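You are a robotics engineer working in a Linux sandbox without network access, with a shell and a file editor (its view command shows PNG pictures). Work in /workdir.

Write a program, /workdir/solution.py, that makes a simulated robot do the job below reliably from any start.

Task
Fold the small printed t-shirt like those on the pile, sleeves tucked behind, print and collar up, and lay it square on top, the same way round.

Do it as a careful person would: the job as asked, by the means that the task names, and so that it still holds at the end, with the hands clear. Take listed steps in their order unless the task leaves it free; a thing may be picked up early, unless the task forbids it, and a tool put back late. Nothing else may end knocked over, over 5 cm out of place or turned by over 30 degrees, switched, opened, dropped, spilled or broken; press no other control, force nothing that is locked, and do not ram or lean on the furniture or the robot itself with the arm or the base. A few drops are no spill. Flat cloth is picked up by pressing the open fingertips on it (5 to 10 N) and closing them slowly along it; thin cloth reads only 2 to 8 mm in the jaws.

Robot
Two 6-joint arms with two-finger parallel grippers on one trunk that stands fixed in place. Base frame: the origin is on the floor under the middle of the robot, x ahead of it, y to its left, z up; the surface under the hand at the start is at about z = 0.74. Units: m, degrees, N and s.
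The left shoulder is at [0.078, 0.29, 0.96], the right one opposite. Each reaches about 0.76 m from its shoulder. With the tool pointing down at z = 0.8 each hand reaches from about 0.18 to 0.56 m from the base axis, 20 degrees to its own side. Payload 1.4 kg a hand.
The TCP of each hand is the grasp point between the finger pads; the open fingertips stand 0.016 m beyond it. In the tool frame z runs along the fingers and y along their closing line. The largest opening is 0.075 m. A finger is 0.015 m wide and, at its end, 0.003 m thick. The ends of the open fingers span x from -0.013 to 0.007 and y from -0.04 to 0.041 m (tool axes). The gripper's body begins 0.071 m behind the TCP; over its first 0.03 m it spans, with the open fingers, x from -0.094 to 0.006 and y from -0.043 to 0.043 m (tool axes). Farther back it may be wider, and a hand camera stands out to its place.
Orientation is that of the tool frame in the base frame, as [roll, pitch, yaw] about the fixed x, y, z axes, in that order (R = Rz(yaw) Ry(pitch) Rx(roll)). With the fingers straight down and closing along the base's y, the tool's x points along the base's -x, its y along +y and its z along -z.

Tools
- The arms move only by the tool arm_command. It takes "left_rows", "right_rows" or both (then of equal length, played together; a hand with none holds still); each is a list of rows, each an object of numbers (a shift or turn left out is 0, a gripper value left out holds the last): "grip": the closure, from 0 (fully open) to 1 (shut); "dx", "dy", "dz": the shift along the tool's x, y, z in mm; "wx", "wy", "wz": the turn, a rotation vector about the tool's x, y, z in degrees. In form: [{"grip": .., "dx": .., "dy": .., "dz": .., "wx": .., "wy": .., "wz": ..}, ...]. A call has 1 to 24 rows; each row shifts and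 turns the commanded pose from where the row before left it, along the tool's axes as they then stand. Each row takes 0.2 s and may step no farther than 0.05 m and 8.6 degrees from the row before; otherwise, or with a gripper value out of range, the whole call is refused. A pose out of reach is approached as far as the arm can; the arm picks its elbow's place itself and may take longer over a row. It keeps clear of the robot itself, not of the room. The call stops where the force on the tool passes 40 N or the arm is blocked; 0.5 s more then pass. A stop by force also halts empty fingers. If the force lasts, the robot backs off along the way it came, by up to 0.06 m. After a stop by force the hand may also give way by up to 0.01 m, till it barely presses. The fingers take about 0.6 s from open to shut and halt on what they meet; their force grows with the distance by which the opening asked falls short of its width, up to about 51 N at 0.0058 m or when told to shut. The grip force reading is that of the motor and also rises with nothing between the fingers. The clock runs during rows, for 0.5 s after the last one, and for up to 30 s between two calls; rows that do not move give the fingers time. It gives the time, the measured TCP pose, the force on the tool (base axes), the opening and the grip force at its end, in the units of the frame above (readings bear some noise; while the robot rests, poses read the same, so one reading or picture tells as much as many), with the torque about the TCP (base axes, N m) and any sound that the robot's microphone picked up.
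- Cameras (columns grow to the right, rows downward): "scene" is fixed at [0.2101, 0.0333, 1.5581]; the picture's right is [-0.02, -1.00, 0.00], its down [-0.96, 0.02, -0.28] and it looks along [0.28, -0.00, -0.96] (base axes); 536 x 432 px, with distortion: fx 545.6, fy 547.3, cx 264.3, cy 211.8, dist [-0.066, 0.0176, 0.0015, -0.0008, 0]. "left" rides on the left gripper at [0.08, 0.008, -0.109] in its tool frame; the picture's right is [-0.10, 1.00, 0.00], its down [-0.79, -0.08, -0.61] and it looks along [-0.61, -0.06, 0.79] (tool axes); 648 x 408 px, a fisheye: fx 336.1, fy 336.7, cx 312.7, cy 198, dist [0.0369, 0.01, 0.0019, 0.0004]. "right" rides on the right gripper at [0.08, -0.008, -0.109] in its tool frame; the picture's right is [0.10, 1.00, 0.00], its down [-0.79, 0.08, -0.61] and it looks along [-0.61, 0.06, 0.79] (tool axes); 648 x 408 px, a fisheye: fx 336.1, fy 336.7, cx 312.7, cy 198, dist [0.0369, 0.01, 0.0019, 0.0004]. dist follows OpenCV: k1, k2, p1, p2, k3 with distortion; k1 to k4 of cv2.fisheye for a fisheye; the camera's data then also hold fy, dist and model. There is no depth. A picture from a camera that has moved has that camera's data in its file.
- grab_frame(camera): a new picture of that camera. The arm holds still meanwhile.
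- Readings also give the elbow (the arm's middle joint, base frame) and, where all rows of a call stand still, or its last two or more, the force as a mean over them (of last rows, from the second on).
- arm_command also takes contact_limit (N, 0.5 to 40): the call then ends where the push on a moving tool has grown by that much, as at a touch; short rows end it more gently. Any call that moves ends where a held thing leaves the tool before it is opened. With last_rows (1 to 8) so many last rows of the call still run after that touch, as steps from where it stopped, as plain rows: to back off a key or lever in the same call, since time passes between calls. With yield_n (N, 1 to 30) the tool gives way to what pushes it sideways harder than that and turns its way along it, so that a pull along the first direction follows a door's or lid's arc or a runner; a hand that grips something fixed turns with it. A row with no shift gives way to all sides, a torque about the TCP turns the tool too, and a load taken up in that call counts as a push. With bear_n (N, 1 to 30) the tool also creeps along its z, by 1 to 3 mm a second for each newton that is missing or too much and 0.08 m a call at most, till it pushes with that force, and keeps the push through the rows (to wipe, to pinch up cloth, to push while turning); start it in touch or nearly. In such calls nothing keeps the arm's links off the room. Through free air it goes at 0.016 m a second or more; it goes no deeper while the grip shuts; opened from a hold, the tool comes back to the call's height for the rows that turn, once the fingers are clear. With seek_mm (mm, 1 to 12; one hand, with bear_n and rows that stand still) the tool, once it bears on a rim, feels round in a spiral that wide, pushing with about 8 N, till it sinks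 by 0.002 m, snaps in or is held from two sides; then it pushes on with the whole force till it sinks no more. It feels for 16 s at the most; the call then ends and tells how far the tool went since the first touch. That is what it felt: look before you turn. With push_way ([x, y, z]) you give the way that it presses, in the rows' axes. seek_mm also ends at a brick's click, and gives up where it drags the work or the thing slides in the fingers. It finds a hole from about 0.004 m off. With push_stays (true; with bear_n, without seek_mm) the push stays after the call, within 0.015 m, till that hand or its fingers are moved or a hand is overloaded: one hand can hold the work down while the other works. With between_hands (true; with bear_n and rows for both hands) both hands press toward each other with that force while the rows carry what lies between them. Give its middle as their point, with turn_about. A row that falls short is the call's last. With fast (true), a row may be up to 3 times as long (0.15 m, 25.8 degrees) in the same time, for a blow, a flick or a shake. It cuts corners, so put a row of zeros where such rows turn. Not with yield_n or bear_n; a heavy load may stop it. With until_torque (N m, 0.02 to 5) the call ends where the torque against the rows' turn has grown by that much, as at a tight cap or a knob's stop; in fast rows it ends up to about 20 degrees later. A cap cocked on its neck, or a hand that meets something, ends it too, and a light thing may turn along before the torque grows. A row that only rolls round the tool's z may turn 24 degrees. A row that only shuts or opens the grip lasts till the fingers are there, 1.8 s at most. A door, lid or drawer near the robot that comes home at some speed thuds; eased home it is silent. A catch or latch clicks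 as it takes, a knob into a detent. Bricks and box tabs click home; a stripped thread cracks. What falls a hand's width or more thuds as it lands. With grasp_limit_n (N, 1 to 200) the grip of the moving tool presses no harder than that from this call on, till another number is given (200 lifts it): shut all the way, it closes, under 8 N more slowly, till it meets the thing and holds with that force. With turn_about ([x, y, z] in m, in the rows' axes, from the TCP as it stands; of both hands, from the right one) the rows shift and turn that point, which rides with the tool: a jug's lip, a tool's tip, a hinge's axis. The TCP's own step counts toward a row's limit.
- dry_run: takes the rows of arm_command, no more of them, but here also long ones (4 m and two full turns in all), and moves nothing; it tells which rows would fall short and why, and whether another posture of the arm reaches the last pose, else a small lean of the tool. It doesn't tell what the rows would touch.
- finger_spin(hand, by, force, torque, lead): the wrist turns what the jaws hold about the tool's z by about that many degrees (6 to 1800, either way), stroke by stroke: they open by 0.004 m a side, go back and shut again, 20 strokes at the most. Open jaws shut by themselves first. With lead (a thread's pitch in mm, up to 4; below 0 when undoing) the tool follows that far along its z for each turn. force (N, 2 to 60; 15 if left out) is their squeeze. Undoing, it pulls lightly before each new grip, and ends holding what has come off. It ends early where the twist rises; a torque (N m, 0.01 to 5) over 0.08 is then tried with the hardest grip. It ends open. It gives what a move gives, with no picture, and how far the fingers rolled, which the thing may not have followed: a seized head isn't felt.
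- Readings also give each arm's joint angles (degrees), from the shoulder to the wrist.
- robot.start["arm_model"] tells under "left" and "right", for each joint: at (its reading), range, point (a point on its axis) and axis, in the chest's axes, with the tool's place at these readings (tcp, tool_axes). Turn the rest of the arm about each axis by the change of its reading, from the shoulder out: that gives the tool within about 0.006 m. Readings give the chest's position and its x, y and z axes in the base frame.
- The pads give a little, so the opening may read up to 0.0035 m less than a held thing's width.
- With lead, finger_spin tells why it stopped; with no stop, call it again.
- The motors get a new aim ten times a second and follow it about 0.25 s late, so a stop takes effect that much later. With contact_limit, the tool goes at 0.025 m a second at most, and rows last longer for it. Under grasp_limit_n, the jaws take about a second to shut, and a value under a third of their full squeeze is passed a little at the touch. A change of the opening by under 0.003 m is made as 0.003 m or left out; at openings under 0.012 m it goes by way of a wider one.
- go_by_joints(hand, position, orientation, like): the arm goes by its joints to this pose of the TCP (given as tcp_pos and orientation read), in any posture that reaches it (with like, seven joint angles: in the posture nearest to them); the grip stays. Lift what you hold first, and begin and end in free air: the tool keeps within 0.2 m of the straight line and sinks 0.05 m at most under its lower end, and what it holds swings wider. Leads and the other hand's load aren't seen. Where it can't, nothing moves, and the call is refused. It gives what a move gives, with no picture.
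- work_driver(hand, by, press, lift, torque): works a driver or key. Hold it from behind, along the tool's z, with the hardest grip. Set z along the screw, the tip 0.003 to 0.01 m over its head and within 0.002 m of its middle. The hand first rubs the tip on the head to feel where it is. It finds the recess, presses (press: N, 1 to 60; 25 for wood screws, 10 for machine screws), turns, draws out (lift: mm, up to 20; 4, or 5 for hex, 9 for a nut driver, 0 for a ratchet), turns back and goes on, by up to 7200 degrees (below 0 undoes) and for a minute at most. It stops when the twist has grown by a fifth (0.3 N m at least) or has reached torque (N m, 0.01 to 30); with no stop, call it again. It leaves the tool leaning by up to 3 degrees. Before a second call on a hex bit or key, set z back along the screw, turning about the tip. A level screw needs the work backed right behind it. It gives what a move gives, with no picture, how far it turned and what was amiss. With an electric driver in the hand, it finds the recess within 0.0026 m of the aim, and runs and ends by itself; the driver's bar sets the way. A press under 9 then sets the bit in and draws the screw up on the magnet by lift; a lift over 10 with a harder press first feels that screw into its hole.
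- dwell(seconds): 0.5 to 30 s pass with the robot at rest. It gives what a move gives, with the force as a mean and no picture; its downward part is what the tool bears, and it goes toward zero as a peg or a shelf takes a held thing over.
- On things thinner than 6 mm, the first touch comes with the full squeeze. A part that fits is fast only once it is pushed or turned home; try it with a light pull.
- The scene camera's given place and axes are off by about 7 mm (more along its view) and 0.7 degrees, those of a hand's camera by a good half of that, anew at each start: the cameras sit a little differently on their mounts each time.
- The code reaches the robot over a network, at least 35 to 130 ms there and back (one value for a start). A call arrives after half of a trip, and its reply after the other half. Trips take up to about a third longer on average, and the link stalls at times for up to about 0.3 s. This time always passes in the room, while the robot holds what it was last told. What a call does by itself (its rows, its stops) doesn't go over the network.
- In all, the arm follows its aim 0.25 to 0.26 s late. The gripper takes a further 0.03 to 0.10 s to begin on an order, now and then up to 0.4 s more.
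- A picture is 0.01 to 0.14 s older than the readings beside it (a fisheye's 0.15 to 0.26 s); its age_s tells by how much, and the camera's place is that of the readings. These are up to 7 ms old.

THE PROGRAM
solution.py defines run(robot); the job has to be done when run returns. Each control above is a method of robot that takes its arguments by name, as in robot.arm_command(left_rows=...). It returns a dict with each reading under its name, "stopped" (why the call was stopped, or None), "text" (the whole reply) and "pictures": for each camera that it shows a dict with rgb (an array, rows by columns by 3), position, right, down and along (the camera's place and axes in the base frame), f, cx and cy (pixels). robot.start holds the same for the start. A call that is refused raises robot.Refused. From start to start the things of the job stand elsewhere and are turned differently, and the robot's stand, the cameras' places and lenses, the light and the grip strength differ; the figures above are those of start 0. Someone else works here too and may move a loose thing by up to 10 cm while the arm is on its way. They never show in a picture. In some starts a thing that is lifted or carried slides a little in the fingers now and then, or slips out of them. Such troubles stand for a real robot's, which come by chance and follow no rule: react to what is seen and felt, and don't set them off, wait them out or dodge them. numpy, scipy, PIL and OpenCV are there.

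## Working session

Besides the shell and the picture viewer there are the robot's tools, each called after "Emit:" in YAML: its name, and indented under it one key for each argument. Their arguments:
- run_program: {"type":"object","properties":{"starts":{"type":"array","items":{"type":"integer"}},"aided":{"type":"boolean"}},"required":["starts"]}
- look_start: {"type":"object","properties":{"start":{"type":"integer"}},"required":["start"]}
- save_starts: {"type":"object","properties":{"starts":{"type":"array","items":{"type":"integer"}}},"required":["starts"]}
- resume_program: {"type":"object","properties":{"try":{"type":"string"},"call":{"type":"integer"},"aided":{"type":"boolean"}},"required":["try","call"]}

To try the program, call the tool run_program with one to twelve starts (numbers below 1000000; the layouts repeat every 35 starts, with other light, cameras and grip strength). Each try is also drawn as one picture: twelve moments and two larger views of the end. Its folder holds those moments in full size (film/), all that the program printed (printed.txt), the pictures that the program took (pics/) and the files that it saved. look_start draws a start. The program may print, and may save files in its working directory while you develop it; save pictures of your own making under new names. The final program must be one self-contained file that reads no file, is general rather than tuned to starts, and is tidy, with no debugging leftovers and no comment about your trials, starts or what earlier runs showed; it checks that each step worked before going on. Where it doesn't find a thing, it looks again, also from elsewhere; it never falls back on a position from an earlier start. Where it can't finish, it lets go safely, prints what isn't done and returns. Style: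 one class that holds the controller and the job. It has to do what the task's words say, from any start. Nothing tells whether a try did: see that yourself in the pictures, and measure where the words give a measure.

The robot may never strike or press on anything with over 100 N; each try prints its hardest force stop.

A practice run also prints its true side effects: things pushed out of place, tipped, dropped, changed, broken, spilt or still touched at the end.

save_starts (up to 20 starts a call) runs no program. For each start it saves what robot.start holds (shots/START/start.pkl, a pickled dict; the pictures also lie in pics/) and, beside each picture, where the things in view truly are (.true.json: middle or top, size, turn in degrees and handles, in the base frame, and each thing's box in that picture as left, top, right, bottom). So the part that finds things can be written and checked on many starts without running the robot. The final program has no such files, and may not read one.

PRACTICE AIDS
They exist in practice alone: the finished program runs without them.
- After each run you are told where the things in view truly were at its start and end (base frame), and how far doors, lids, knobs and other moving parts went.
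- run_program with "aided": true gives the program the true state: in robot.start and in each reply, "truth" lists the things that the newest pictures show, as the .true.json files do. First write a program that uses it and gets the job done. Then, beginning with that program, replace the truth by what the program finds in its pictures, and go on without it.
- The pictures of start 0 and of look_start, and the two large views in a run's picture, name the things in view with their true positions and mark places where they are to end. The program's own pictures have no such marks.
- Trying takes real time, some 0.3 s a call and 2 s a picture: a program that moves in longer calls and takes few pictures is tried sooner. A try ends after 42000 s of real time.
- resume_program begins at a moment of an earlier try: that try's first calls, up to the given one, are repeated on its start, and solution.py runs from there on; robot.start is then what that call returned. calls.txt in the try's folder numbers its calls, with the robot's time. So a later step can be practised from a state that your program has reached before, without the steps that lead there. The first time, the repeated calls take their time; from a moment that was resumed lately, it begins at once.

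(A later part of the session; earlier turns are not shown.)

View /workdir/dev/sheet.png

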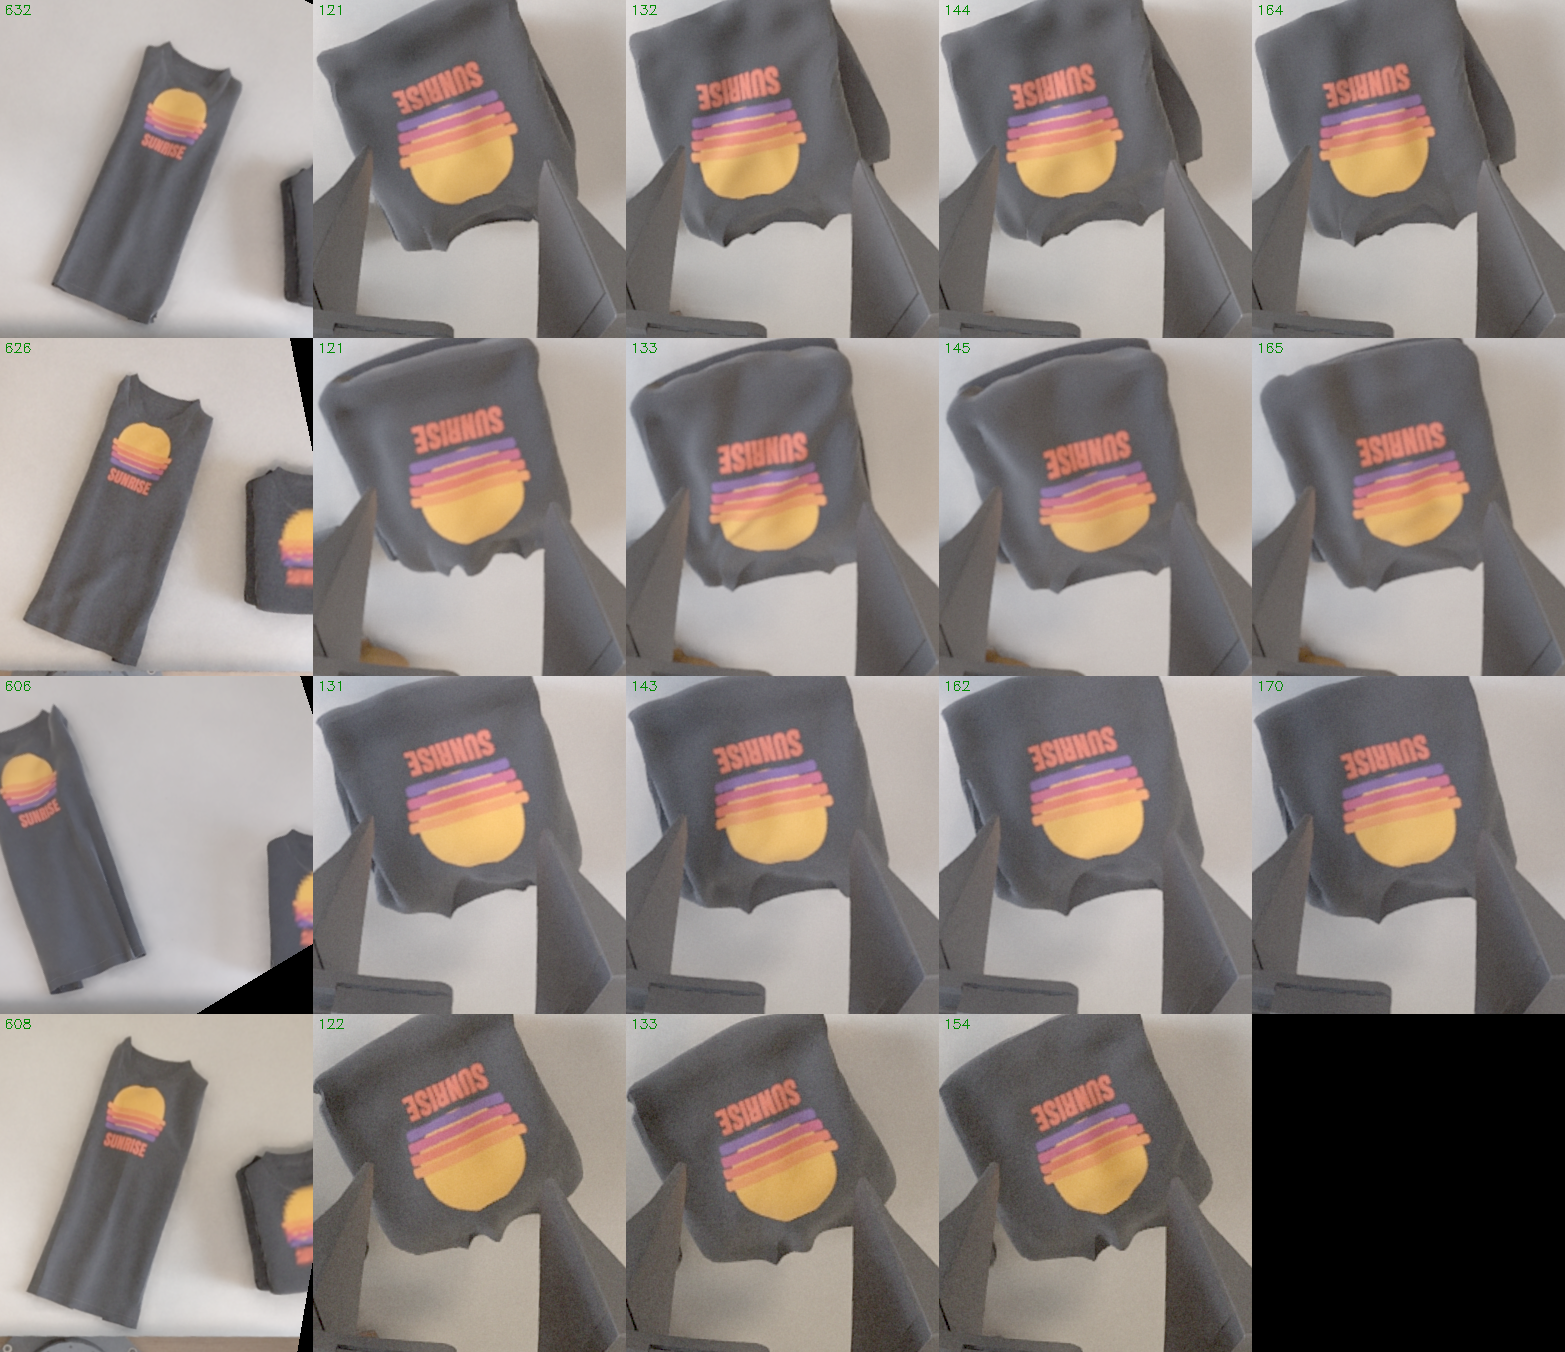

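```bash
cd /workdir && for f in dev/r1.py dev/r2.py dev/r3.py dev/r3a.py dev/v[1-8].py dev/res_head.py dev/mkres.py; do echo "=== $f"; cut -c1-220 $f | head -40; done; ls runs | sed 's/_start.*//' | uniq -c | tr '\n' ' '; diff <(cat src_034/d_job.py) src/d_job.py | head -120
```

```text
=== dev/r1.py
def JOB(s):
    m,p=s.look_at_top(); print('mark',np.round(local(s.pile,m)*1000),round(m[2]-s.pile[2])); truth(s,'laid')
    v=local(s.pile,m)[1]; d=-np.sign(v)
    stroke(s,0.06,v+0.02*d,0.006,0.025*d)
    m,p=s.look_at_top(); print('mark',np.round(local(s.pile,m)*1000),round(m[2]-s.pile[2]))
    s.pat_flat(); truth(s,'patted')
    m,p=s.look_at_top(); print('mark',np.round(local(s.pile,m)*1000),round(m[2]-s.pile[2]))
=== dev/r2.py
def look(s):
    m,p=s.look_at_top(); print('mark',np.round(local(s.pile,m)*1000),round(m[2]-s.pile[2])); return m
def JOB(s):
    stroke(s,0.04,-0.04,0.035,0.025,opening=0.06)
    look(s)
    stroke(s,0.05,-0.02,0.02,0.015,opening=0.06)
    look(s)
=== dev/r3.py
def shot(s,tag):
    s.look_at('right',np.r_[place(s.pile,0.075,0),s.top+0.02],s.pile[2],-25,0.27); truth(s,tag)
def collar(s):
    m,p=s.look_at_top(); c=local(s.pile,place(m,*COLLAR)); print('collar',np.round(c*1000)); return c
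def spread(s,u,v,start=0.04,level=0.016,press=2):
    h='right'
    def at(height,**more): return dict({h:(np.r_[place(s.pile,u,v),s.top+height],tool(s.pile[2]))},**more)
    s.move(at(0.1,opening=start),at(0.065))
    with contextlib.suppress(Blocked): s.move(at(level+0.008,step=0.025),at(level,press=press,rows=2))
    s.set_jaws([h],OPEN)
    s.move(at(level+0.008,rows=2),at(0.1,step=0.03))
=== dev/r3a.py
def JOB(s):
    c=collar(s); shot(s,'laid')
    for side in (np.sign(c[1]),-np.sign(c[1])):
        stroke(s,0.065,c[1]+side*0.055,0.008,side*0.025-(c[1] if side*c[1]<0 else 0),opening=0.02,level=0.014,press=2.5); shot(s,'stroked')
    s.pat_flat(); shot(s,'patted')
=== dev/v1.py
def JOB(s):
    s.move(s.aside()); shirt=s.calibrate(s.find_shirt()); pile,top=s.find_pile(shirt); home=pile
    if NO in (17,2):
        R=tool(pile[2]-90); f=lambda v,z,**k:dict(right=(np.r_[place(pile,0,v),z],R),**k)
        s.move(f(0,top+0.08),f(0,top+0.02,step=0.02),f(0,top,step=0.008),f(0,top,press=4 if NO==2 else 12,rows=3))
        s.move(f(0.05,top,press=4 if NO==2 else 12,step=0.008),f(0.05,top,rows=2),f(0.05,top+0.1)); by=0.05
    else: by=0.1 if NO in(8,14,10,20) else 0.06; s.slide_pile(pile,top,by)
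    pile,top=s.measure_pile(shifted(pile,0,by),top)
    s.slide_pile(pile,top,local(pile,home)[1]); s.measure_pile(home,top); s.move(s.aside())
VARS={}
=== dev/v2.py
def V(vh,vs,f,t=38): return dict(HEM_PINCH=(0.022,vh),SHOULDER_PINCH=(0.4,vs),FOLD_PINCH=f,CARRY_TILT=t)
VARS={27:V(.075,.075,.05),13:V(.075,.075,.05),4:V(.07,.07,.04),17:V(.07,.07,.04),3:V(.062,.068,.036),12:V(.062,.068,.036),
      31:V(.07,.07,.055),30:V(.07,.07,.055,60),16:V(.07,.07,.04,60),5:V(.07,.07,.04,60),1:V(.07,.07,.055,60),14:V(.07,.07,.045)}
=== dev/v3.py
def topz(s,tag):
    T=[t for t in s.robot.grab_frame(camera='right').get('truth',[]) if t['name'].startswith('small')]
    s.npic+=1
    with open('views.jsonl','a') as f: print(json.dumps(dict(tag='topz',name='right',truth=T)),file=f)
    if T: note('TOP',tag,round(1000*(T[0]['top_z']-0.802)),round(1000*(T[0]['centre'][2]-0.802)),np.round(1000*local(s.pile,np.array(T[0]['corners']))).astype(int).tolist())
def JOB(s):
    s.attempt(s.get_ready)
    shirt,far=s.attempt(s.tuck_first_side)
    strip=s.attempt(s.tuck_second_side,shirt,far)
    s.attempt(s.fold_onto_pile,strip)
    s.inspect()
    def at(u,v,z,yaw,**m): return dict({'right':(np.r_[place(s.pile,u,v),s.top+z],tool(s.pile[2]+yaw,0))},**m)
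    s.move(at(0,0,0.1,0,opening=OPEN)); topz(s,'before')
    if MODE=='pat':
        for u in (0.05,-0.01,-0.07):
            for v in (-0.035,0.035):
                s.move(at(u,v,0.06,0),at(u,v,0.02,0,step=0.02),at(u,v,0.012,0,press=5,rows=2),at(u,v,0.02,0,rows=2),at(u,v,0.07,0,step=0.03))
            topz(s,'pat')
    if MODE=='spread':
        for u in (-0.06,0.0,0.05):
            s.move(at(u,0,0.06,0,opening=0.045),at(u,0,0.02,0,step=0.02),at(u,0,0.018,0,press=1.5,rows=2))
            s.set_jaws(['right'],OPEN)
            s.move(at(u,0,0.03,0,rows=2),at(u,0,0.07,0,step=0.03))
            topz(s,'spread')
    s.move(s.raised(0.04),s.aside())
    s.inspect()
    s.attempt(s.slide_pile_home)
MODE='pat'
VARS={n:{'MODE':'spread'} for n in (22,24,26,32,1,4)}
=== dev/v4.py
def JOB(s):
    s.move(s.aside()); shirt=s.calibrate(s.find_shirt())
    note('ERR',np.round(np.degrees(s.errors[ERRORS['right']][:6]),1),np.round(1000*s.errors[ERRORS['right']][6:9]))
    b=s.arms['right']['points'][0,:2]
    def st(tag):
        R=s.reading; h='right'; tip,ax,_=s.true_chain(h,s.joints(h))
        note('ST',tag,'plan',np.round(np.degrees(s.posture[h]),1),'is',np.round(np.degrees(s.joints(h)),1),'lag',np.round(1000*(s.commanded[h][0]-R['right_tcp_pos'])),'model',np.round(1000*(s.chain(h,s.joints(h))[0]-s.ch
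    for d in (0.6,0.625,0.64,0.655):
        p=b+d*way(29); spots={'right':(p,s.reaching('right',p,-14))}
        try:
            s.move(s.above(spots,0.1,opening=0.048)); st('over')
            s.move(s.above(spots,0.02,step=0.02)); st('20')
            s.move(s.above(spots,0,step=0.008)); st('0')
            if d>0.63:
                s.look_at('left',np.r_[p-0.05*way(10),0.77],-50,45,0.25)
            s.move(s.above(spots,0,press=7,rows=3)); st('press')
        except Trouble as e: st('stop')
        s.move(s.above(spots,0.05)); s.move(s.aside('left'))
    s.move(s.aside())
VARS={}
=== dev/v5.py
VARS={n:{'PAT_LEVEL':0.018,'PAT_FORCE':2} for n in (19,16,27,31,24,6)}
=== dev/v6.py
VARS={}
for n in (0,19,22,8,13,26): VARS[n]={'FOLD_ROLLS':(18,30)}
for n in (35,54,57,43,48,61): VARS[n]={'SPREAD':(0.065,0.02)}
=== dev/v7.py
VARS={n:{'EASE':2.0} for n in (57,127,35,54)}
=== dev/v8.py
VARS={}
Dev.droop=0.0
_above,_carry,_lay=Dev.above,Dev.carry,Dev.lay_on
def above(s,spots,height,**more):
    p=_above(s,spots,height,**more)
    for h in spots: p[h]=(p[h][0]-s.droop/2*SIDE[h]*UP,p[h][1])
    return p
def hang(s,tag,F):
    s.look('scene'); T=json.loads(open('views.jsonl').readlines()[-1])['truth']; T=[t for t in T if t['name'].startswith('small')]
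    tips={h:s.true_chain(h,s.joints(h))[0] for h in SIDE}; mid=(tips['left']+tips['right'])/2
    L=lambda p:'(%d %d %d)'%(*1000*(local(F,np.array(p))-local(F,mid)),1000*(p[2]-mid[2]))
    if T: t=T[0]; note('HANG',tag,'dz %d'%(1000*(tips['left']-tips['right'])[2]),'mid',L(t['centre']),'neck',L(t['neck']),'own',*map(L,t['own_corners']),'top %d'%(1000*(t['top_z']-mid[2])),'wide %d %d'%tuple(1000*f(local
def carry(s,*path):
    if sys._getframe(1).f_code.co_name!='lay_on': return _carry(s,*path)
    if len(path)==4:
        _carry(s,*path); hang(s,'a',s.pile)
        for k in 'bc': s.robot.dwell(seconds=0.5); hang(s,k,s.pile)
        s.droop=0.012
        p={h:(path[-1][h][0]-s.droop/2*SIDE[h]*UP,path[-1][h][1]) for h in SIDE}
        s.move(p,dict(p,rows=3)); hang(s,'droop',s.pile)
        if s.far!='left': s.droop=0.002
    else:
        _carry(s,*path); s.droop=0.0
Dev.above,Dev.carry=above,carry
VARS={n:{'FOLD_LINES':(0.083,0.074)} for n in range(1000)}
=== dev/res_head.py
VARS={}
def truth(s,tag):
    T=s.robot.grab_frame(camera='right').get('truth',[]); S=[t for t in T if t['name'].startswith('small')]
    with open('views.jsonl','a') as f: print(json.dumps(dict(tag='topz',name='right',truth=[t for t in T if t['name'].startswith(('small','folded'))])),file=f)
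    P=[p for p in T if p['name'].startswith('folded') and p['centre'][2]>0.785]
    if not S: return
    t=S[0]; F=np.r_[P[0]['centre'][:2],P[0]['yaw']+90] if P else s.pile; L=lambda p:np.round(1000*local(F,np.array(p))).astype(int).tolist()
    m=f"{tag:8s} top {round(1000*(t['top_z']-0.802))} mid {L(t['centre'])} {round(1000*(t['centre'][2]-0.802))} neck {L(t['neck'])} {round(1000*(t['neck'][2]-0.802))} corners {sorted(L(t['corners']))} hem {L(t['own_corne
    note('TR',m); print(m)
def stroke(s,u,v,du,dv,yaw=0,opening=0.045,level=0.016,press=2):
    h=hand_for(s.pile)
    def at(u,v,height,**more): return dict({h:(np.r_[place(s.pile,u,v),s.top+height],tool(s.pile[2]+yaw))},**more)
    s.move(at(u,v,0.1,opening=opening),at(u,v,0.065))
    with contextlib.suppress(Blocked): s.move(at(u,v,level+0.008,step=0.025),at(u,v,level,press=press,rows=2))
    s.move(at(u+du,v+dv,level,press=press,step=0.006),at(u+du,v+dv,level+0.008,rows=2),at(u+du,v+dv,0.1,step=0.03))
    truth(s,'stroke')
def restore(s):
    S=STATES[NO]; s.errors=np.array(S['errors']); s.pile=np.array(S['pile']); s.top=S['top']
    R=s.reading; s.start_from_reading(SIDE)
    for h in SIDE: s.reading=s.robot.go_by_joints(hand=h,position=list(R[h+'_tcp_pos']),orientation=list(R[h+'_orientation']),like=list(R[h+'_joint angles']))
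def run(robot):
    robot.start.setdefault('arm_model',MODEL)
    try:
        s=Dev(robot); restore(s); JOB(s)
    except Exception: note(traceback.format_exc()); print(traceback.format_exc()[-300:])
=== dev/mkres.py
# states after the lay-on of earlier tries, for resumed runs
exec(open('/workdir/dev/vw.py').read())
S={}
for a in sys.argv[1:]:
    run,n=a.split(':')
    for n,d in tries(run,n):
        V=views(d); log=open(d+'/log.txt').read().split('\n'); k=max(i for i,l in enumerate(log) if l.startswith('lay_on'))
        l=[l for l in log[:k] if l.startswith('>> find_pile')][-1][13:].rsplit(' ',1)
        t=[x for x in log[k:] if x.startswith('release')][1].split('t=')[1].split()[0]
        call=[c.split()[0] for c in open(d+'/calls.txt') if len(c.split())>1 and c.split()[1]==t][0]
        S[n]=dict(pile=eval(l[0]),top=float(l[1]),errors=np.round([v for v in V if v['tag']=='cloth_near'][-1]['errors'],6).tolist())
        print(os.path.basename(d),call,l)
m=Stub(0).start; print(m['arm_model']['left']['at'],Stub(5).start['arm_model']['left']['at'],m['chest position'],Stub(5).start['chest position'])
open('/workdir/dev/states.py','w').write('STATES='+repr(S)+'\nMODEL='+repr(json.loads(json.dumps(m['arm_model'],default=lambda a:a.tolist())))+'\n')
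      1 002       1 004       1 005       4 006      12 007       3 008       8 009       6 010      11 011      12 012      12 013       8 014      12 015      12 016      12 017      12 018      12 019       1 020      12 021      12 022       1 025       1 026       1 027      12 028      12 029      12 030      12 031       6 032      12 033      12 034       1 036      12 037      12 038      12 039      12 040      12 041      12 042      11 043 154c154
<             self.press_on(spots, 0.048, force)
---
>             self.press_on(spots, PINCH_OPENING, force)
244,245c244,248
<         """Pinches all layers of the strip at both ends of its last fold. Gives how far from the middle."""
<         spread, thin = dict.fromkeys(SIDE, FOLD_PINCH), list(SIDE)
---
>         """Pinches all layers of the strip at both ends of its last fold. Gives how far from the middle.
> 
>         Where one hand misses the tucked side, both pinch anew, so that they gather the same length of cloth.
>         """
>         spread = dict.fromkeys(SIDE, FOLD_PINCH)
247,255c250,256
<         for out in (0, 0.012, -0.008, 0.02):
<             if out:
<                 self.set_jaws(thin, 0.022)
<             spread.update(dict.fromkeys(thin, FOLD_PINCH + out))
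<             self.pinch({hand: self.fold_spot(hand, strip, FOLD_U, spread[hand]) for hand in thin})
<             thin = [hand for hand in thin if self.reading[hand + '_opening'] < ALL_LAYERS]
<             if not thin:
<                 break
<         return spread
---
>         for next_out in (0.007, -0.005, None):
>             self.pinch({hand: self.fold_spot(hand, strip, FOLD_U, spread[hand]) for hand in SIDE})
>             thin = [hand for hand in SIDE if self.reading[hand + '_opening'] < ALL_LAYERS]
>             if not thin or next_out is None:
>                 return spread
>             spread.update(dict.fromkeys(thin, FOLD_PINCH + next_out))
>             self.set_jaws(SIDE, PINCH_OPENING)
265,267c266,270
<             spots = {hand: self.fold_spot(hand, frame, u + lead[hand], spread[hand] + 0.003, rolls[hand])
<                      for hand in SIDE}
<             return self.above(spots, height, step=step, **more)
---
>             point = dict(more, step=step)
>             for hand in SIDE:
>                 spot = self.fold_spot(hand, frame, u + lead[hand], spread[hand] + 0.003, rolls[hand])
>                 point.update(self.above({hand: spot}, height + (droop if hand == near else -droop)))
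>             return point
271a275
>         droop = DROOP * (self.far != near)
288c292
<     def press_top(self, spots, force, stroke=(0, 0)):
---
>     def press_top(self, spots, opening, force, stroke=(0, 0)):
294c298
<         self.move(at((0, 0), 0.1, opening=0.045))
---
>         self.move(at((0, 0), 0.1, opening=opening))
375,378c379,388
<         """Strokes the upper half of the shirt on the pile sideways till its collar is in the middle."""
<         for _ in range(2):
<             off = local(self.pile, place(self.look_at_top()[0], *COLLAR))[1]
<             if abs(off) < COLLAR_LEEWAY:
---
>         """Strokes the shoulders outward to the pile's edges, which draws the collar taut and toward the middle.
> 
>         The first strokes aim a little beyond, so as to take up all the slack.
>         """
>         for edge in SHOULDER_EDGES:
>             mark, points = self.look_at_top()
>             collar, (u, v) = local(self.pile, place(mark, *COLLAR))[1], local(self.pile, points).T
>             across = v[np.abs(u - SHOULDER[0]) < 0.022]
>             gap, side = max((edge - 0.3 * side * collar - (side * across).max(initial=0), side) for side in (1, -1))
>             if gap < EDGE_LEEWAY:
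380,381c390,391
<             v = np.clip(0.6 * off, -0.04, 0.04)
<             self.press_top([(0.05, v)], STROKE_FORCE, (0.01, -np.clip(1.3 * off, -0.035, 0.035)))
---
>             stroke = (0.005, side * min(STROKE_GAIN * gap, 0.045))
>             self.press_top([(SHOULDER[0], collar + side * SHOULDER[1])], 0.02, STROKE_FORCE, stroke)
384c394
<         self.press_top(itertools.product((-0.08, -0.037, 0.006, 0.05), (-0.045, 0.045)), PAT_FORCE)
---
>         self.press_top(itertools.product((-0.08, -0.037, 0.006, 0.05), (-0.045, 0.045)), 0.045, PAT_FORCE)
```

```bash
cd /workdir && ls && ls src dev && wc -l src/*.py && cat dev/build.sh
```

```text
__pycache__
dev
pics
runs
shots
solution.py
solution_030.py
solution_034.py
solution_041.py
src
src_021
src_028
src_029
src_030
src_034
src_041
start0
dev:
base.py
build.sh
cal0.py
cal1.py
cal2.py
cal3.py
cal4.py
cal5.py
cal6.py
coll.pkl
coll.py
coll2.py
devsub.py
dz.py
ed.py
edg.py
edg2.py
ends.txt
ev.py
ev2.py
evo.py
fake.py
fake_more.py
fin.py
fin2.py
flap.py
fric.py
geo.py
kin.py
lay.py
m_a.png
m_b.png
m_c.png
mkres.py
mont.py
mont2.py
multi.py
novars.py
off.py
p1.py
p10.py
p2.py
p3.py
p4.py
p5.py
p6.py
p7.py
p8.py
p9.py
piles.py
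pin.py
r1.py
r2.py
r3.py
r3a.py
raw.py
raw_sheet.png
rb.sh
reg.npy
replay.py
res_head.py
roll.py
rp2.py
s1.png
s2.png
seq.py
seq2.py
sheet.png
sheet.py
shots.py
skew.py
states.py
steps.py
stiff.py
summ.py
t1.py
t10.py
t11.py
t12.py
t13.py
t14.py
t15.py
t16.py
t17.py
t18.py
t19.py
t2.py
t20.py
t21.py
t22.py
t23.py
t24.py
t25.py
t26.py
t27.py
t3.py
t4.py
t5.py
t6.py
t7.py
t8.py
t9.py
t_right_a.png
t_right_b.png
t_right_c.png
t_scene_a.png
t_scene_b.png
t_scene_c.png
tops.py
tr.py
tr2.py
v1.py
v2.py
v3.py
v4.py
v5.py
v6.py
v7.py
v8.py
v9.py
vw.py

src:
a_head.py
b_arms.py
c_eyes.py
d_job.py
z_run.py
  267 src/a_head.py
  194 src/b_arms.py
  146 src/c_eyes.py
  435 src/d_job.py
    4 src/z_run.py
 1046 total
#!/bin/bash
# build.sh [variants file]: dev build; build.sh final: the program alone
cd /workdir
if [ "$1" = final ]; then cat src/*.py > solution.py; else cat src/[a-y]*.py dev/devsub.py ${1:-dev/novars.py} > solution.py; fi
```

```bash
cd /workdir && cat src/a_head.py src/b_arms.py
```

```text
"""Folds the small printed t-shirt and lays it on the pile of folded ones.

The shirt stays print up throughout. Both hands pinch it on a fold line, lift it and lay it down
again so that what hangs on the other side ends underneath: first one side, then the other, and
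last the lower half, on the pile. There it is stroked straight and patted flat. A pile that both
hands can't reach is slid nearer for this and then back to its place.

The soft arms' errors are first measured with the hands' cameras against the flat shirt's outline.

A frame is (x, y, heading in degrees) on the table. In it, u runs toward the collar and v to the left.
"""
import contextlib
import functools
import itertools
import re

import cv2
import numpy as np
from scipy import ndimage
from scipy.spatial.transform import Rotation

SIDE, OTHER = {'left': 1, 'right': -1}, {'left': 'right', 'right': 'left'}
TABLE, TABLE_EDGE = 0.742, 0.19
UP = np.array([0.0, 0.0, 1.0])

# The arm: joints in use, margins to their ends, friction and play (rad), stiffness (N m / rad).
JOINTS = [0, 1, 3, 4, 5, 6]
MARGIN = np.radians([[5, 5], [8, 8], [21, 6], [9, 9], [6, 6], [6, 6]])
FRICTION = np.radians([0.3, 1.0, 1.0, 1.9, 1.0, 1.3])
PLAY = np.radians([0, 0, 0, 0.35, 0.35, 0.35])
STIFFNESS = np.array([80, 80, 80, 12, 12, 12.0])
EASY_ELBOW = np.radians(38)
# How a reply tells of a row that fell short: the hand, the row and the distance.
SHORTFALL = re.compile(r'(left|right) hand out of reach.*?row (\d+).*?short by ([\d.]+) m')

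# The hand: its largest opening and that before a pinch; in tool axes its fingertips, camera, sight and body's corners.
OPEN, PINCH_OPENING = 0.075, 0.048
TIP = np.array([-0.003, 0, 0.016])
LENS, SIGHT = np.array([0.08, 0, -0.109]), np.array([-0.47, 0, 0.883])
BODY = np.array([(x, side * y, z) for side in (1, -1) for x, y, z in
                 [(0.1, 0.02, -0.12), (0, 0.06, -0.055), (-0.095, 0.058, -0.06), (0, 0.04, -0.14)]])

# The left half of the flat shirt, from the middle of its hem, and of a folded one, from its centre.
FLAT_HALF = [(0, 0), (0, 0.1665), (0.26, 0.168), (0.249, 0.2045), (0.337, 0.2595), (0.346, 0.2523),
             (0.385, 0.193), (0.406, 0.153), (0.436, 0.0745), (0.441, 0.064), (0.45, 0.054),
             (0.442, 0.041), (0.4345, 0.015), (0.4345, 0)]
FOLDED_HALF = [(-0.113, 0), (-0.11, 0.075), (-0.1, 0.084), (0.08, 0.091), (0.087, 0.087), (0.099, 0.063),
               (0.109, 0.052), (0.1, 0.036), (0.096, 0.012), (0.096, 0)]
HALF_WIDTH, PRINT_U, NECK_U = 0.1665, 0.33, 0.4345
FOLDED_LENGTH, FOLDED_WIDTH, FOLDED_THICKNESS = 0.229, 0.189, 0.021

# How far from the middle the side toward the pile and the other one are folded under at the chest (u),
# how much less for each metre toward the collar, and how high the first and the second side are lifted.
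FOLD_LINES, CHEST_U, TAPER, LIFTS = (0.087, 0.075), 0.26, 0.025, (0.19, 0.155)
# Where on these lines the hem and the shoulder are pinched (u), and where the hem is best worked on (x).
HEM_U, SHOULDER_U, HEM_X = 0.022, 0.4, 0.235
# The length from the last fold to the neck, how far from the middle that fold is pinched,
# and the least opening of jaws that hold the tucked side as well.
UPPER_LENGTH, FOLD_PINCH, ALL_LAYERS = 0.228, 0.049, 0.0036
FOLD_U = NECK_U - UPPER_LENGTH
# The tilts of the hand next to the pile and of the other one at that pinch, and their roll inward after it;
# how much roll a long reach may add, and how much is taken off for each degree beyond that.
FOLD_TILTS, FOLD_ROLLS, SPARE_ROLL, EASING = (22, 40), (23, 30), 6, 1.3
# How much lower a side that was tucked first is held by the arm that reaches across, and the other side higher.
DROOP = 0.005
# How far above the pile's top the folded shirt is pressed, and how hard to stroke it and to pat it down.
TOP_LEVEL, STROKE_FORCE, PAT_FORCE = 0.014, 2.5, 4
# Where the collar's middle lies in the frame of the print on a folded shirt.
COLLAR = (0.06, 0.004)
# Where a stroke begins on a shoulder (u, and v from the collar), how far from the middle one stroke after the other
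# is to bring that shoulder's edge, how much less will do, and how much farther than the edge the fingers go.
SHOULDER, SHOULDER_EDGES, EDGE_LEEWAY, STROKE_GAIN = (0.065, 0.053), (0.1, 0.095, 0.092, 0.092), 0.006, 1.7
# How far from its base an arm can press on the table, and how far it can carry.
PINCH_REACH, CARRY_REACH = 0.645, 0.745
# Where (x) a far pile is brought, and how slanted a push from its side may be.
PILE_X, SLANT = 0.425, 0.5

# The points (x, y) of a view from above, and the brightness that the table is given in it.
CELL = 0.002
GRID = np.dstack(np.meshgrid(np.arange(0.1, 0.9, CELL), np.arange(-0.75, 0.75, CELL), indexing='ij'))
GREY = 150

# The estimated errors, as parts of one vector. A hand's are those of its joints (6), of the arm's
# place (3) and of its camera's mount (6). THING is the frame and height of what is looked at.
SCENE, THING, JITTER = slice(0, 6), slice(6, 10), slice(10, 16)
ERRORS = {'left': slice(16, 31), 'right': slice(31, 46)}


class Trouble(Exception):
    """A step didn't work."""


class Blocked(Trouble):
    """An arm couldn't follow its rows."""


def title(step):
    return step.__name__.replace('_', ' ')


def spin(vector):
    return cv2.Rodrigues(np.asarray(vector, float))[0]


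def unspin(matrix):
    return cv2.Rodrigues(matrix)[0].ravel()


def way(heading):
    return np.array([np.cos(np.radians(heading)), np.sin(np.radians(heading))])


def heading_of(vector):
    return np.degrees(np.arctan2(vector[1], vector[0]))


def place(frame, u, v=0.0):
    """Base x and y of the frame's points (u, v)."""
    return frame[:2] + np.multiply.outer(u, way(frame[2])) + np.multiply.outer(v, way(frame[2] + 90))


def local(frame, points):
    """The (u, v) of points in the frame."""
    return (points[..., :2] - frame[:2]) @ np.array([way(frame[2]), way(frame[2] + 90)]).T


def shifted(frame, u, v=0.0, turn=0.0):
    return np.r_[place(frame, u, v), frame[2] + turn]


def hand_for(point):
    """The hand on that point's side."""
    return 'left' if point[1] > 0 else 'right'


def leaned(axes, heading, degrees):
    """Tool axes with the fingertips swung from straight down toward that heading."""
    return spin(np.r_[way(heading - 90), 0] * np.radians(degrees)) @ axes


def tool(yaw, tilt=0.0):
    """Tool axes for jaws that close across the heading yaw, with the fingers tilted along it."""
    return leaned(spin(UP * np.radians(yaw)) @ np.diag([-1.0, 1, -1]), yaw, tilt)


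def whole(half):
    """The closed outline of which the left half is given."""
    return np.vstack([half, np.multiply(half[-2::-1], [1, -1])])


def edge_points(half, spacing=0.006):
    """Points along an outline and their outward normals."""
    corners, points, normals = whole(half), [], []
    for start, end in zip(corners[:-1], corners[1:]):
        along = end - start
        count = int(np.linalg.norm(along) / spacing)
        points += [start + (k + 0.5) / count * along for k in range(count)]
        normals += [np.array([-along[1], along[0]]) / np.linalg.norm(along)] * count
    return np.array(points), np.array(normals)


def project(picture, points):
    """Pixels of points in the base frame; far outside the picture where the lens doesn't see them."""
    x, y, z = ((points - picture['position']) @ picture[axis] for axis in ('right', 'down', 'along'))
    k = picture['dist']
    if picture['model'] == 'fisheye':
        radius = np.maximum(np.hypot(x, y), 1e-9)
        angle = np.arctan2(radius, z)
        gain = angle * np.polyval([k[3], k[2], k[1], k[0], 1], angle ** 2) / radius
        column, row, seen = x * gain, y * gain, angle < 1.35
    else:
        a, b = x / np.maximum(z, 1e-3), y / np.maximum(z, 1e-3)
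        square = a * a + b * b
        gain = np.polyval([k[4], k[1], k[0], 1], square)
        column = a * gain + 2 * k[2] * a * b + k[3] * (square + 2 * a * a)
        row = b * gain + k[2] * (square + 2 * b * b) + 2 * k[3] * a * b
        seen = square < 1
    pixels = np.stack([picture['f'] * column + picture['cx'], picture['fy'] * row + picture['cy']], -1)
    return np.where(seen[..., None], pixels, -1000.0)


def sample(picture, pixels):
    """The picture's colours at these pixels; NaN outside it and on a hand camera's own open fingers."""
    columns, rows = pixels[..., 0].astype('f4'), pixels[..., 1].astype('f4')
    colours = cv2.remap(picture['smooth'], columns, rows, cv2.INTER_LINEAR, borderValue=[np.nan] * 3)
    if picture['model'] == 'fisheye':
        aside, below = np.abs(columns - picture['cx']), rows - picture['cy']
        colours[(below > 85) | (aside > 58) & (below > np.maximum(1.15 * aside - 185, -55))] = np.nan
    return colours


def top_view(picture, height):
    """The picture's colours at the points of the grid, taken to lie at that height."""
    return sample(picture, project(picture, np.dstack([GRID, np.full(GRID.shape[:2], height)])))


def filled(view, more):
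    """The view from above with its gaps filled from another one."""
    return np.where(np.isnan(view), more, view)


def find_edges(picture, points, normals, reach):
    """Looks across each point's edge, within reach pixels, for a step from dark to light.

    Gives which were found, the direction looked in, and the edge's place along that direction.
    """
    pixels = project(picture, points)
    along = project(picture, points + 0.002 * np.cross(UP, normals)) - pixels
    across = along[:, ::-1] * [-1, 1] / np.maximum(np.linalg.norm(along, axis=1, keepdims=True), 1e-9)
    offsets = np.arange(-reach - 3, reach + 4.0)
    light = sample(picture, pixels[:, None] + offsets[:, None] * across[:, None]).max(-1)
    steps = np.nan_to_num((light[:, 4:-2] - light[:, 2:-4]) * (light[:, 6:] + 8 > 1.45 * (light[:, :-6] + 8)))
    steps *= 1 - 0.5 * (offsets[3:-3] / reach) ** 2
    best = np.clip(steps.argmax(1), 1, 2 * reach - 1)
    before, peak, after = (steps[np.arange(len(best)), best + k] for k in (-1, 0, 1))
    found = (np.minimum(before, after) > 0) & (peak >= np.maximum(before, after))
    offset = best - reach + 0.5 * (before - after) / np.minimum(before - 2 * peak + after, -1e-6)
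    return found & np.isfinite(light[:, reach + 3]), across, (pixels * across).sum(1) + offset


def find_prints(view):
    """The coloured prints on dark cloth that a view from above shows.

    Gives for each its frame (the yellow end is the collar's) and the cloth's brightness.
    """
    def square(side):
        return np.ones((2 * int(side / CELL / 2) + 1,) * 2, 'u1')

    view = np.nan_to_num(view)
    light = view.max(-1)
    colour = light - view.min(-1)
    vivid = (colour > 0.5 * light) & (colour > 45)
    labels, _ = ndimage.label(cv2.morphologyEx(vivid.astype('u1'), cv2.MORPH_CLOSE, square(0.02)))
    areas, prints = np.bincount(labels.ravel()) * CELL ** 2, []
    for label in np.flatnonzero((areas > 0.002) & (areas < 0.016)):
        blob = labels == label
        inner, outer = (cv2.dilate(blob.astype('u1'), square(side)) for side in (0.02, 0.045))
        rim = (outer > inner) & (light > 0)
        if rim.any() and np.percentile(light[rim], 75) < 0.5 * np.percentile(light[blob], 75):
            warm, yellow = (np.average(GRID[blob], 0, np.maximum(view[blob, k] - view[blob, 2], 1e-3)) for k in (0, 1))
            prints.append((np.r_[warm, heading_of(yellow - warm)], np.median(light[rim])))
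    return prints


def nearest_print(view, point):
    """The one of these prints that is nearest to the point, or None if none is near it."""
    prints = [(np.linalg.norm(mark[:2] - point[:2]), mark, level) for mark, level in find_prints(view)]
    distance, mark, level = min(prints, key=lambda found: found[0], default=(np.inf, None, None))
    return (mark, level) if distance < 0.14 else None


def dark_cloth(view, core, allowed):
    """The allowed cells of an evened view that the dark cloth covers which lies in the core cells."""
    light = view.max(-1)
    seen = light[core & np.isfinite(light)]
    level = np.percentile(seen, 15) if len(seen) else GREY
    labels, _ = ndimage.label(ndimage.binary_opening((light < 0.65 * level + 0.3 * GREY) & allowed, iterations=2))
    if level > GREY / 2 or not labels[core].any():
        return np.zeros_like(core)
    return labels == np.bincount(labels[core & (labels > 0)]).argmax()


def beyond_edges(frame, points):
    """How far points lie outside a folded shirt with this frame."""
    return (np.abs(local(frame, points)) - [FOLDED_LENGTH / 2, FOLDED_WIDTH / 2]).max(-1)


class ShirtFolder:
    """The controller of the two arms, what their cameras measure, and the job."""

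    def __init__(self, robot):
        self.robot, self.reading = robot, robot.start
        self.arms = {hand: self.arm_from(robot.start['arm_model'][hand]) for hand in SIDE}
        self.errors, self.doubt = np.zeros(46), np.zeros((46, 46))
        self.doubt[SCENE, SCENE] = np.diag([0.007, 0.007, 0.012, 0.012, 0.012, 0.012]) ** 2
        for hand in SIDE:
            spread = np.diag(np.r_[np.radians([0.3, 0.2, 0.25, 2.8, 1.6, 2.2]), [0.004] * 3, [0.003] * 3, [0.005] * 3])
            # The fingertips are nearly where they read in the posture of the start.
            spread[6:9, 3:6] = -self.chain(hand, self.joints(hand))[2][:3, 3:] @ spread[3:6, 3:6]
            self.doubt[ERRORS[hand], ERRORS[hand]] = spread @ spread.T
        # The shirt's frame and the hand that takes its shoulders; the pile's frame, its top and where it belongs.
        self.shirt, self.far, self.pile, self.top, self.home = None, None, None, None, None
        # Where the hands have pinched the cloth, and the cells of the grid that the scene camera isn't trusted for.
        self.spots, self.blind = {}, np.zeros(GRID.shape[:2], bool)
        self.commanded, self.goal, self.posture, self.pressing = {}, {}, {}, {}
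        self.slack = {hand: np.zeros(6) for hand in SIDE}
        self.start_from_reading(SIDE)

    # ---- The arms ----

    def arm_from(self, model):
        chest = np.array(self.reading['chest position'])
        limits = np.radians(np.array(model['range'])[JOINTS])
        axes = np.array(model['axis'])[JOINTS]
        tool_axes = spin(unspin(np.array(model['tool_axes']).T))
        return {'at': np.radians(np.array(model['at'])[JOINTS]), 'points': np.array(model['point'])[JOINTS] + chest,
                'axes': axes / np.linalg.norm(axes, axis=1, keepdims=True), 'tool': tool_axes,
                'tip': model['tcp'] + chest + tool_axes @ TIP,
                'low': limits[:, 0] + MARGIN[:, 0], 'high': limits[:, 1] - MARGIN[:, 1]}

    def joints(self, hand):
        return np.radians(np.array(self.reading[hand + '_joint angles'])[JOINTS])

    def chain(self, hand, joints):
        """The fingertips' place, the tool's axes and their Jacobian, as the motors would read them."""
        arm = self.arms[hand]
        turn, shift, points, axes = np.eye(3), np.zeros(3), [], []
        for axis, point, angle in zip(arm['axes'], arm['points'], joints - arm['at']):
            points.append(turn @ point + shift)
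            axes.append(turn @ axis)
            step = spin(axis * angle)
            turn, shift = turn @ step, shift + turn @ (point - step @ point)
        tip = turn @ arm['tip'] + shift
        return tip, turn @ arm['tool'], np.hstack([np.cross(axes, tip - points), axes]).T

    def true_chain(self, hand, joints, errors=None):
        """The same as they truly are, by the estimated errors."""
        errors = (self.errors if errors is None else errors)[ERRORS[hand]]
        tip, axes, jacobian = self.chain(hand, joints + errors[:6])
        return tip + errors[6:9], axes, jacobian

    def distance(self, hand, point):
        """How far a point lies from the axis of that arm's base."""
        return np.linalg.norm(point[:2] - self.arms[hand]['points'][0, :2])

    def obstacles(self, point):
        """How deep a point lies in the table, the pile, the robot's stand and an arm's base, and the ways out."""
        yield TABLE + 0.026 - point[2], UP
        if self.pile is not None:
            yield min(self.top + 0.026 - point[2], 0.02 - beyond_edges(self.pile, point)), UP
        depths = np.array([0.185 - point[0], 0.46 - abs(point[1]), 0.882 - point[2]])
        face = depths.argmin()
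        yield depths[face], np.eye(3)[face] * (np.sign(point[1]) if face == 1 else 1)
        out = np.array([point[0] - 0.055, point[1] - 0.3 * np.sign(point[1]), 0])
        if point[2] < 1.05:
            yield 0.085 - np.linalg.norm(out), out / np.linalg.norm(out)

    def solve(self, hand, tip, axes, joints):
        """Joint angles that put the fingertips there. The tool's axes give way to reach and obstacles."""
        low, high = self.arms[hand]['low'], self.arms[hand]['high']
        weights = np.array([1, 1, 1, 0.02, 0.02, 0.02])
        joints = np.clip(joints, low, high)
        for _ in range(60):
            now, now_axes, jacobian = self.true_chain(hand, joints)
            misses = list(weights * np.r_[tip - now, unspin(axes @ now_axes.T)])
            slopes = list(jacobian * weights[:, None])
            if joints[2] < EASY_ELBOW:
                misses.append(0.02 * (EASY_ELBOW - joints[2]))
                slopes.append(0.02 * np.eye(6)[2])
            for lever in (BODY - TIP) @ now_axes.T:
                for depth, out in self.obstacles(now + lever):
                    if depth > 0:
                        misses.append(0.3 * depth)
                        slopes.append(0.3 * np.r_[out, np.cross(lever, out)] @ jacobian)
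            misses, slopes = np.array(misses), np.array(slopes)
            free, step = np.ones(6, bool), np.zeros(6)
            while free.any():
                part = slopes[:, free]
                step[free] = np.linalg.solve(part.T @ part + 1e-4 * np.eye(free.sum()),
                                             part.T @ (misses - slopes[:, ~free] @ step[~free]))
                beyond = free & ((joints + step < low) | (joints + step > high))
                if not beyond.any():
                    break
                step[beyond] = (np.clip(joints + step, low, high) - joints)[beyond]
                free &= ~beyond
            size = np.abs(step).max()
            joints = np.clip(joints + step * min(1, 0.25 / max(size, 1e-9)), low, high)
            if size < 4e-4:
                break
        return joints

    def forced_turn(self, hand, tip, axes):
        """The turn from these tool axes to the nearest that the hand can have with its fingertips there."""
        return unspin(self.true_chain(hand, self.solve(hand, tip, axes, self.posture[hand]))[1] @ axes.T)

    def start_from_reading(self, hands):
        """Takes the measured poses as the commanded ones, as the robot does after a stop."""
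        for hand in hands:
            axes = Rotation.from_euler('xyz', self.reading[hand + '_orientation'], degrees=True).as_matrix()
            self.commanded[hand] = (np.array(self.reading[hand + '_tcp_pos']), axes)
            self.posture[hand], self.pressing[hand] = self.joints(hand), 0.0
            self.goal[hand] = self.true_chain(hand, self.posture[hand])[:2]

    def aim(self, hand, tip, axes, press):
        """The TCP pose to command so that the soft joints come to rest there, pressing down so hard."""
        joints = self.solve(hand, tip, axes, self.posture[hand])
        lever = self.true_chain(hand, joints)[2][2]
        give = -lever / STIFFNESS * min(press, 0.042 / (lever ** 2 / STIFFNESS).sum())
        moved = joints - self.posture[hand] + (give if press > self.pressing[hand] else 0)
        self.slack[hand] = np.clip(self.slack[hand] + moved / np.radians(0.8), -1, 1)
        self.posture[hand], self.pressing[hand] = joints, press
        tip, axes, _ = self.chain(hand, joints + (FRICTION + PLAY) * self.slack[hand] + give)
        return tip - axes @ TIP, axes

    def rows_to(self, hands, point):
        """The rows that take these hands from their goals to a point of a path, each with the poses it leads to."""
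        start = {hand: self.goal[hand] + (self.pressing[hand],) for hand in hands}
        self.goal.update({hand: (np.array(point[hand][0], float), point[hand][1]) for hand in hands if hand in point})
        shift = {hand: self.goal[hand][0] - start[hand][0] for hand in hands}
        turn = {hand: unspin(start[hand][1].T @ self.goal[hand][1]) for hand in hands}
        count = int(np.ceil(max([point.get('rows', 1)]
                                + [np.linalg.norm(shift[hand]) / point.get('step', 0.045) for hand in hands]
                                + [np.linalg.norm(turn[hand]) / np.radians(7) for hand in hands]) - 1e-6))
        grip = {'grip': 1 - point['opening'] / OPEN} if 'opening' in point else {}
        for share in np.arange(1, count + 1) / count:
            steps = {}
            for hand, (tip, axes, press) in start.items():
                tcp, tcp_axes = self.aim(hand, tip + share * shift[hand], axes @ spin(share * turn[hand]),
                                         press + share * (point.get('press', 0) - press))
                steps[hand] = (tcp - self.commanded[hand][0], unspin(self.commanded[hand][1].T @ tcp_axes))
            parts = 1 + int(max(max(np.linalg.norm(move) / 0.0495, np.linalg.norm(twist) / np.radians(8.5))
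                                for move, twist in steps.values()))
            for _ in range(parts):
                row = {}
                for hand, (move, twist) in steps.items():
                    tcp, axes = self.commanded[hand]
                    self.commanded[hand] = (tcp + move / parts, axes @ spin(twist / parts))
                    values = np.r_[1000 * move @ axes, np.degrees(twist)] / parts
                    row[hand] = dict(zip(('dx', 'dy', 'dz', 'wx', 'wy', 'wz'), values.tolist()), **grip)
                yield row, dict(self.commanded)

    def send(self, rows, **options):
        """Plays rows of one or both hands."""
        try:
            self.reading = self.robot.arm_command(**{hand + '_rows': [row[hand] for row in rows] for hand in rows[0]},
                                                  **options)
            stopped = self.reading['stopped']
        except self.robot.Refused as refusal:
            stopped = str(refusal)
        if stopped:
            self.start_from_reading(SIDE)
            raise (Blocked if 'blocked' in stopped else Trouble)(stopped)

    def move(self, *path):
        """Follows a path of points {hand: (fingertips' place, tool axes)}.

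        A point may also give the step (m) or least number of rows to it, the jaws' opening and a press (N).
        Where a row falls short, the path goes on to its next point if the hands have come near this one.
        """
        hands = [hand for hand in SIDE if any(hand in point for point in path)]
        before = dict(self.commanded)
        rows = [(index, *entry) for index, point in enumerate(path) for entry in self.rows_to(hands, point)]
        for call in np.array_split(range(len(rows)), -(-len(rows) // (14 if self.spots else 24))) if rows else ():
            self.send([rows[k][1] for k in call])
            short = SHORTFALL.findall(self.reading['text'])
            if short:
                last = call[0] + int(short[0][1]) - 1
                index, _, poses = rows[last]
                self.start_from_reading(hands)
                self.commanded = poses
                for hand, _, shortfall in short:
                    tcp, axes = poses[hand]
                    back = (rows[last - 1][2] if last else before)[hand][0] - tcp
                    poses[hand] = (tcp + back * float(shortfall) / max(np.linalg.norm(back), 1e-3), axes)
                    if hand in path[index] and np.linalg.norm(self.goal[hand][0] - path[index][hand][0]) > 0.06:
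                        raise Trouble(f'the {hand} hand fell short')
                return self.move(*path[index + 1:])

    def set_jaws(self, hands, opening, **options):
        self.send([{hand: {'grip': 1 - opening / OPEN} for hand in hands}], **options)
```

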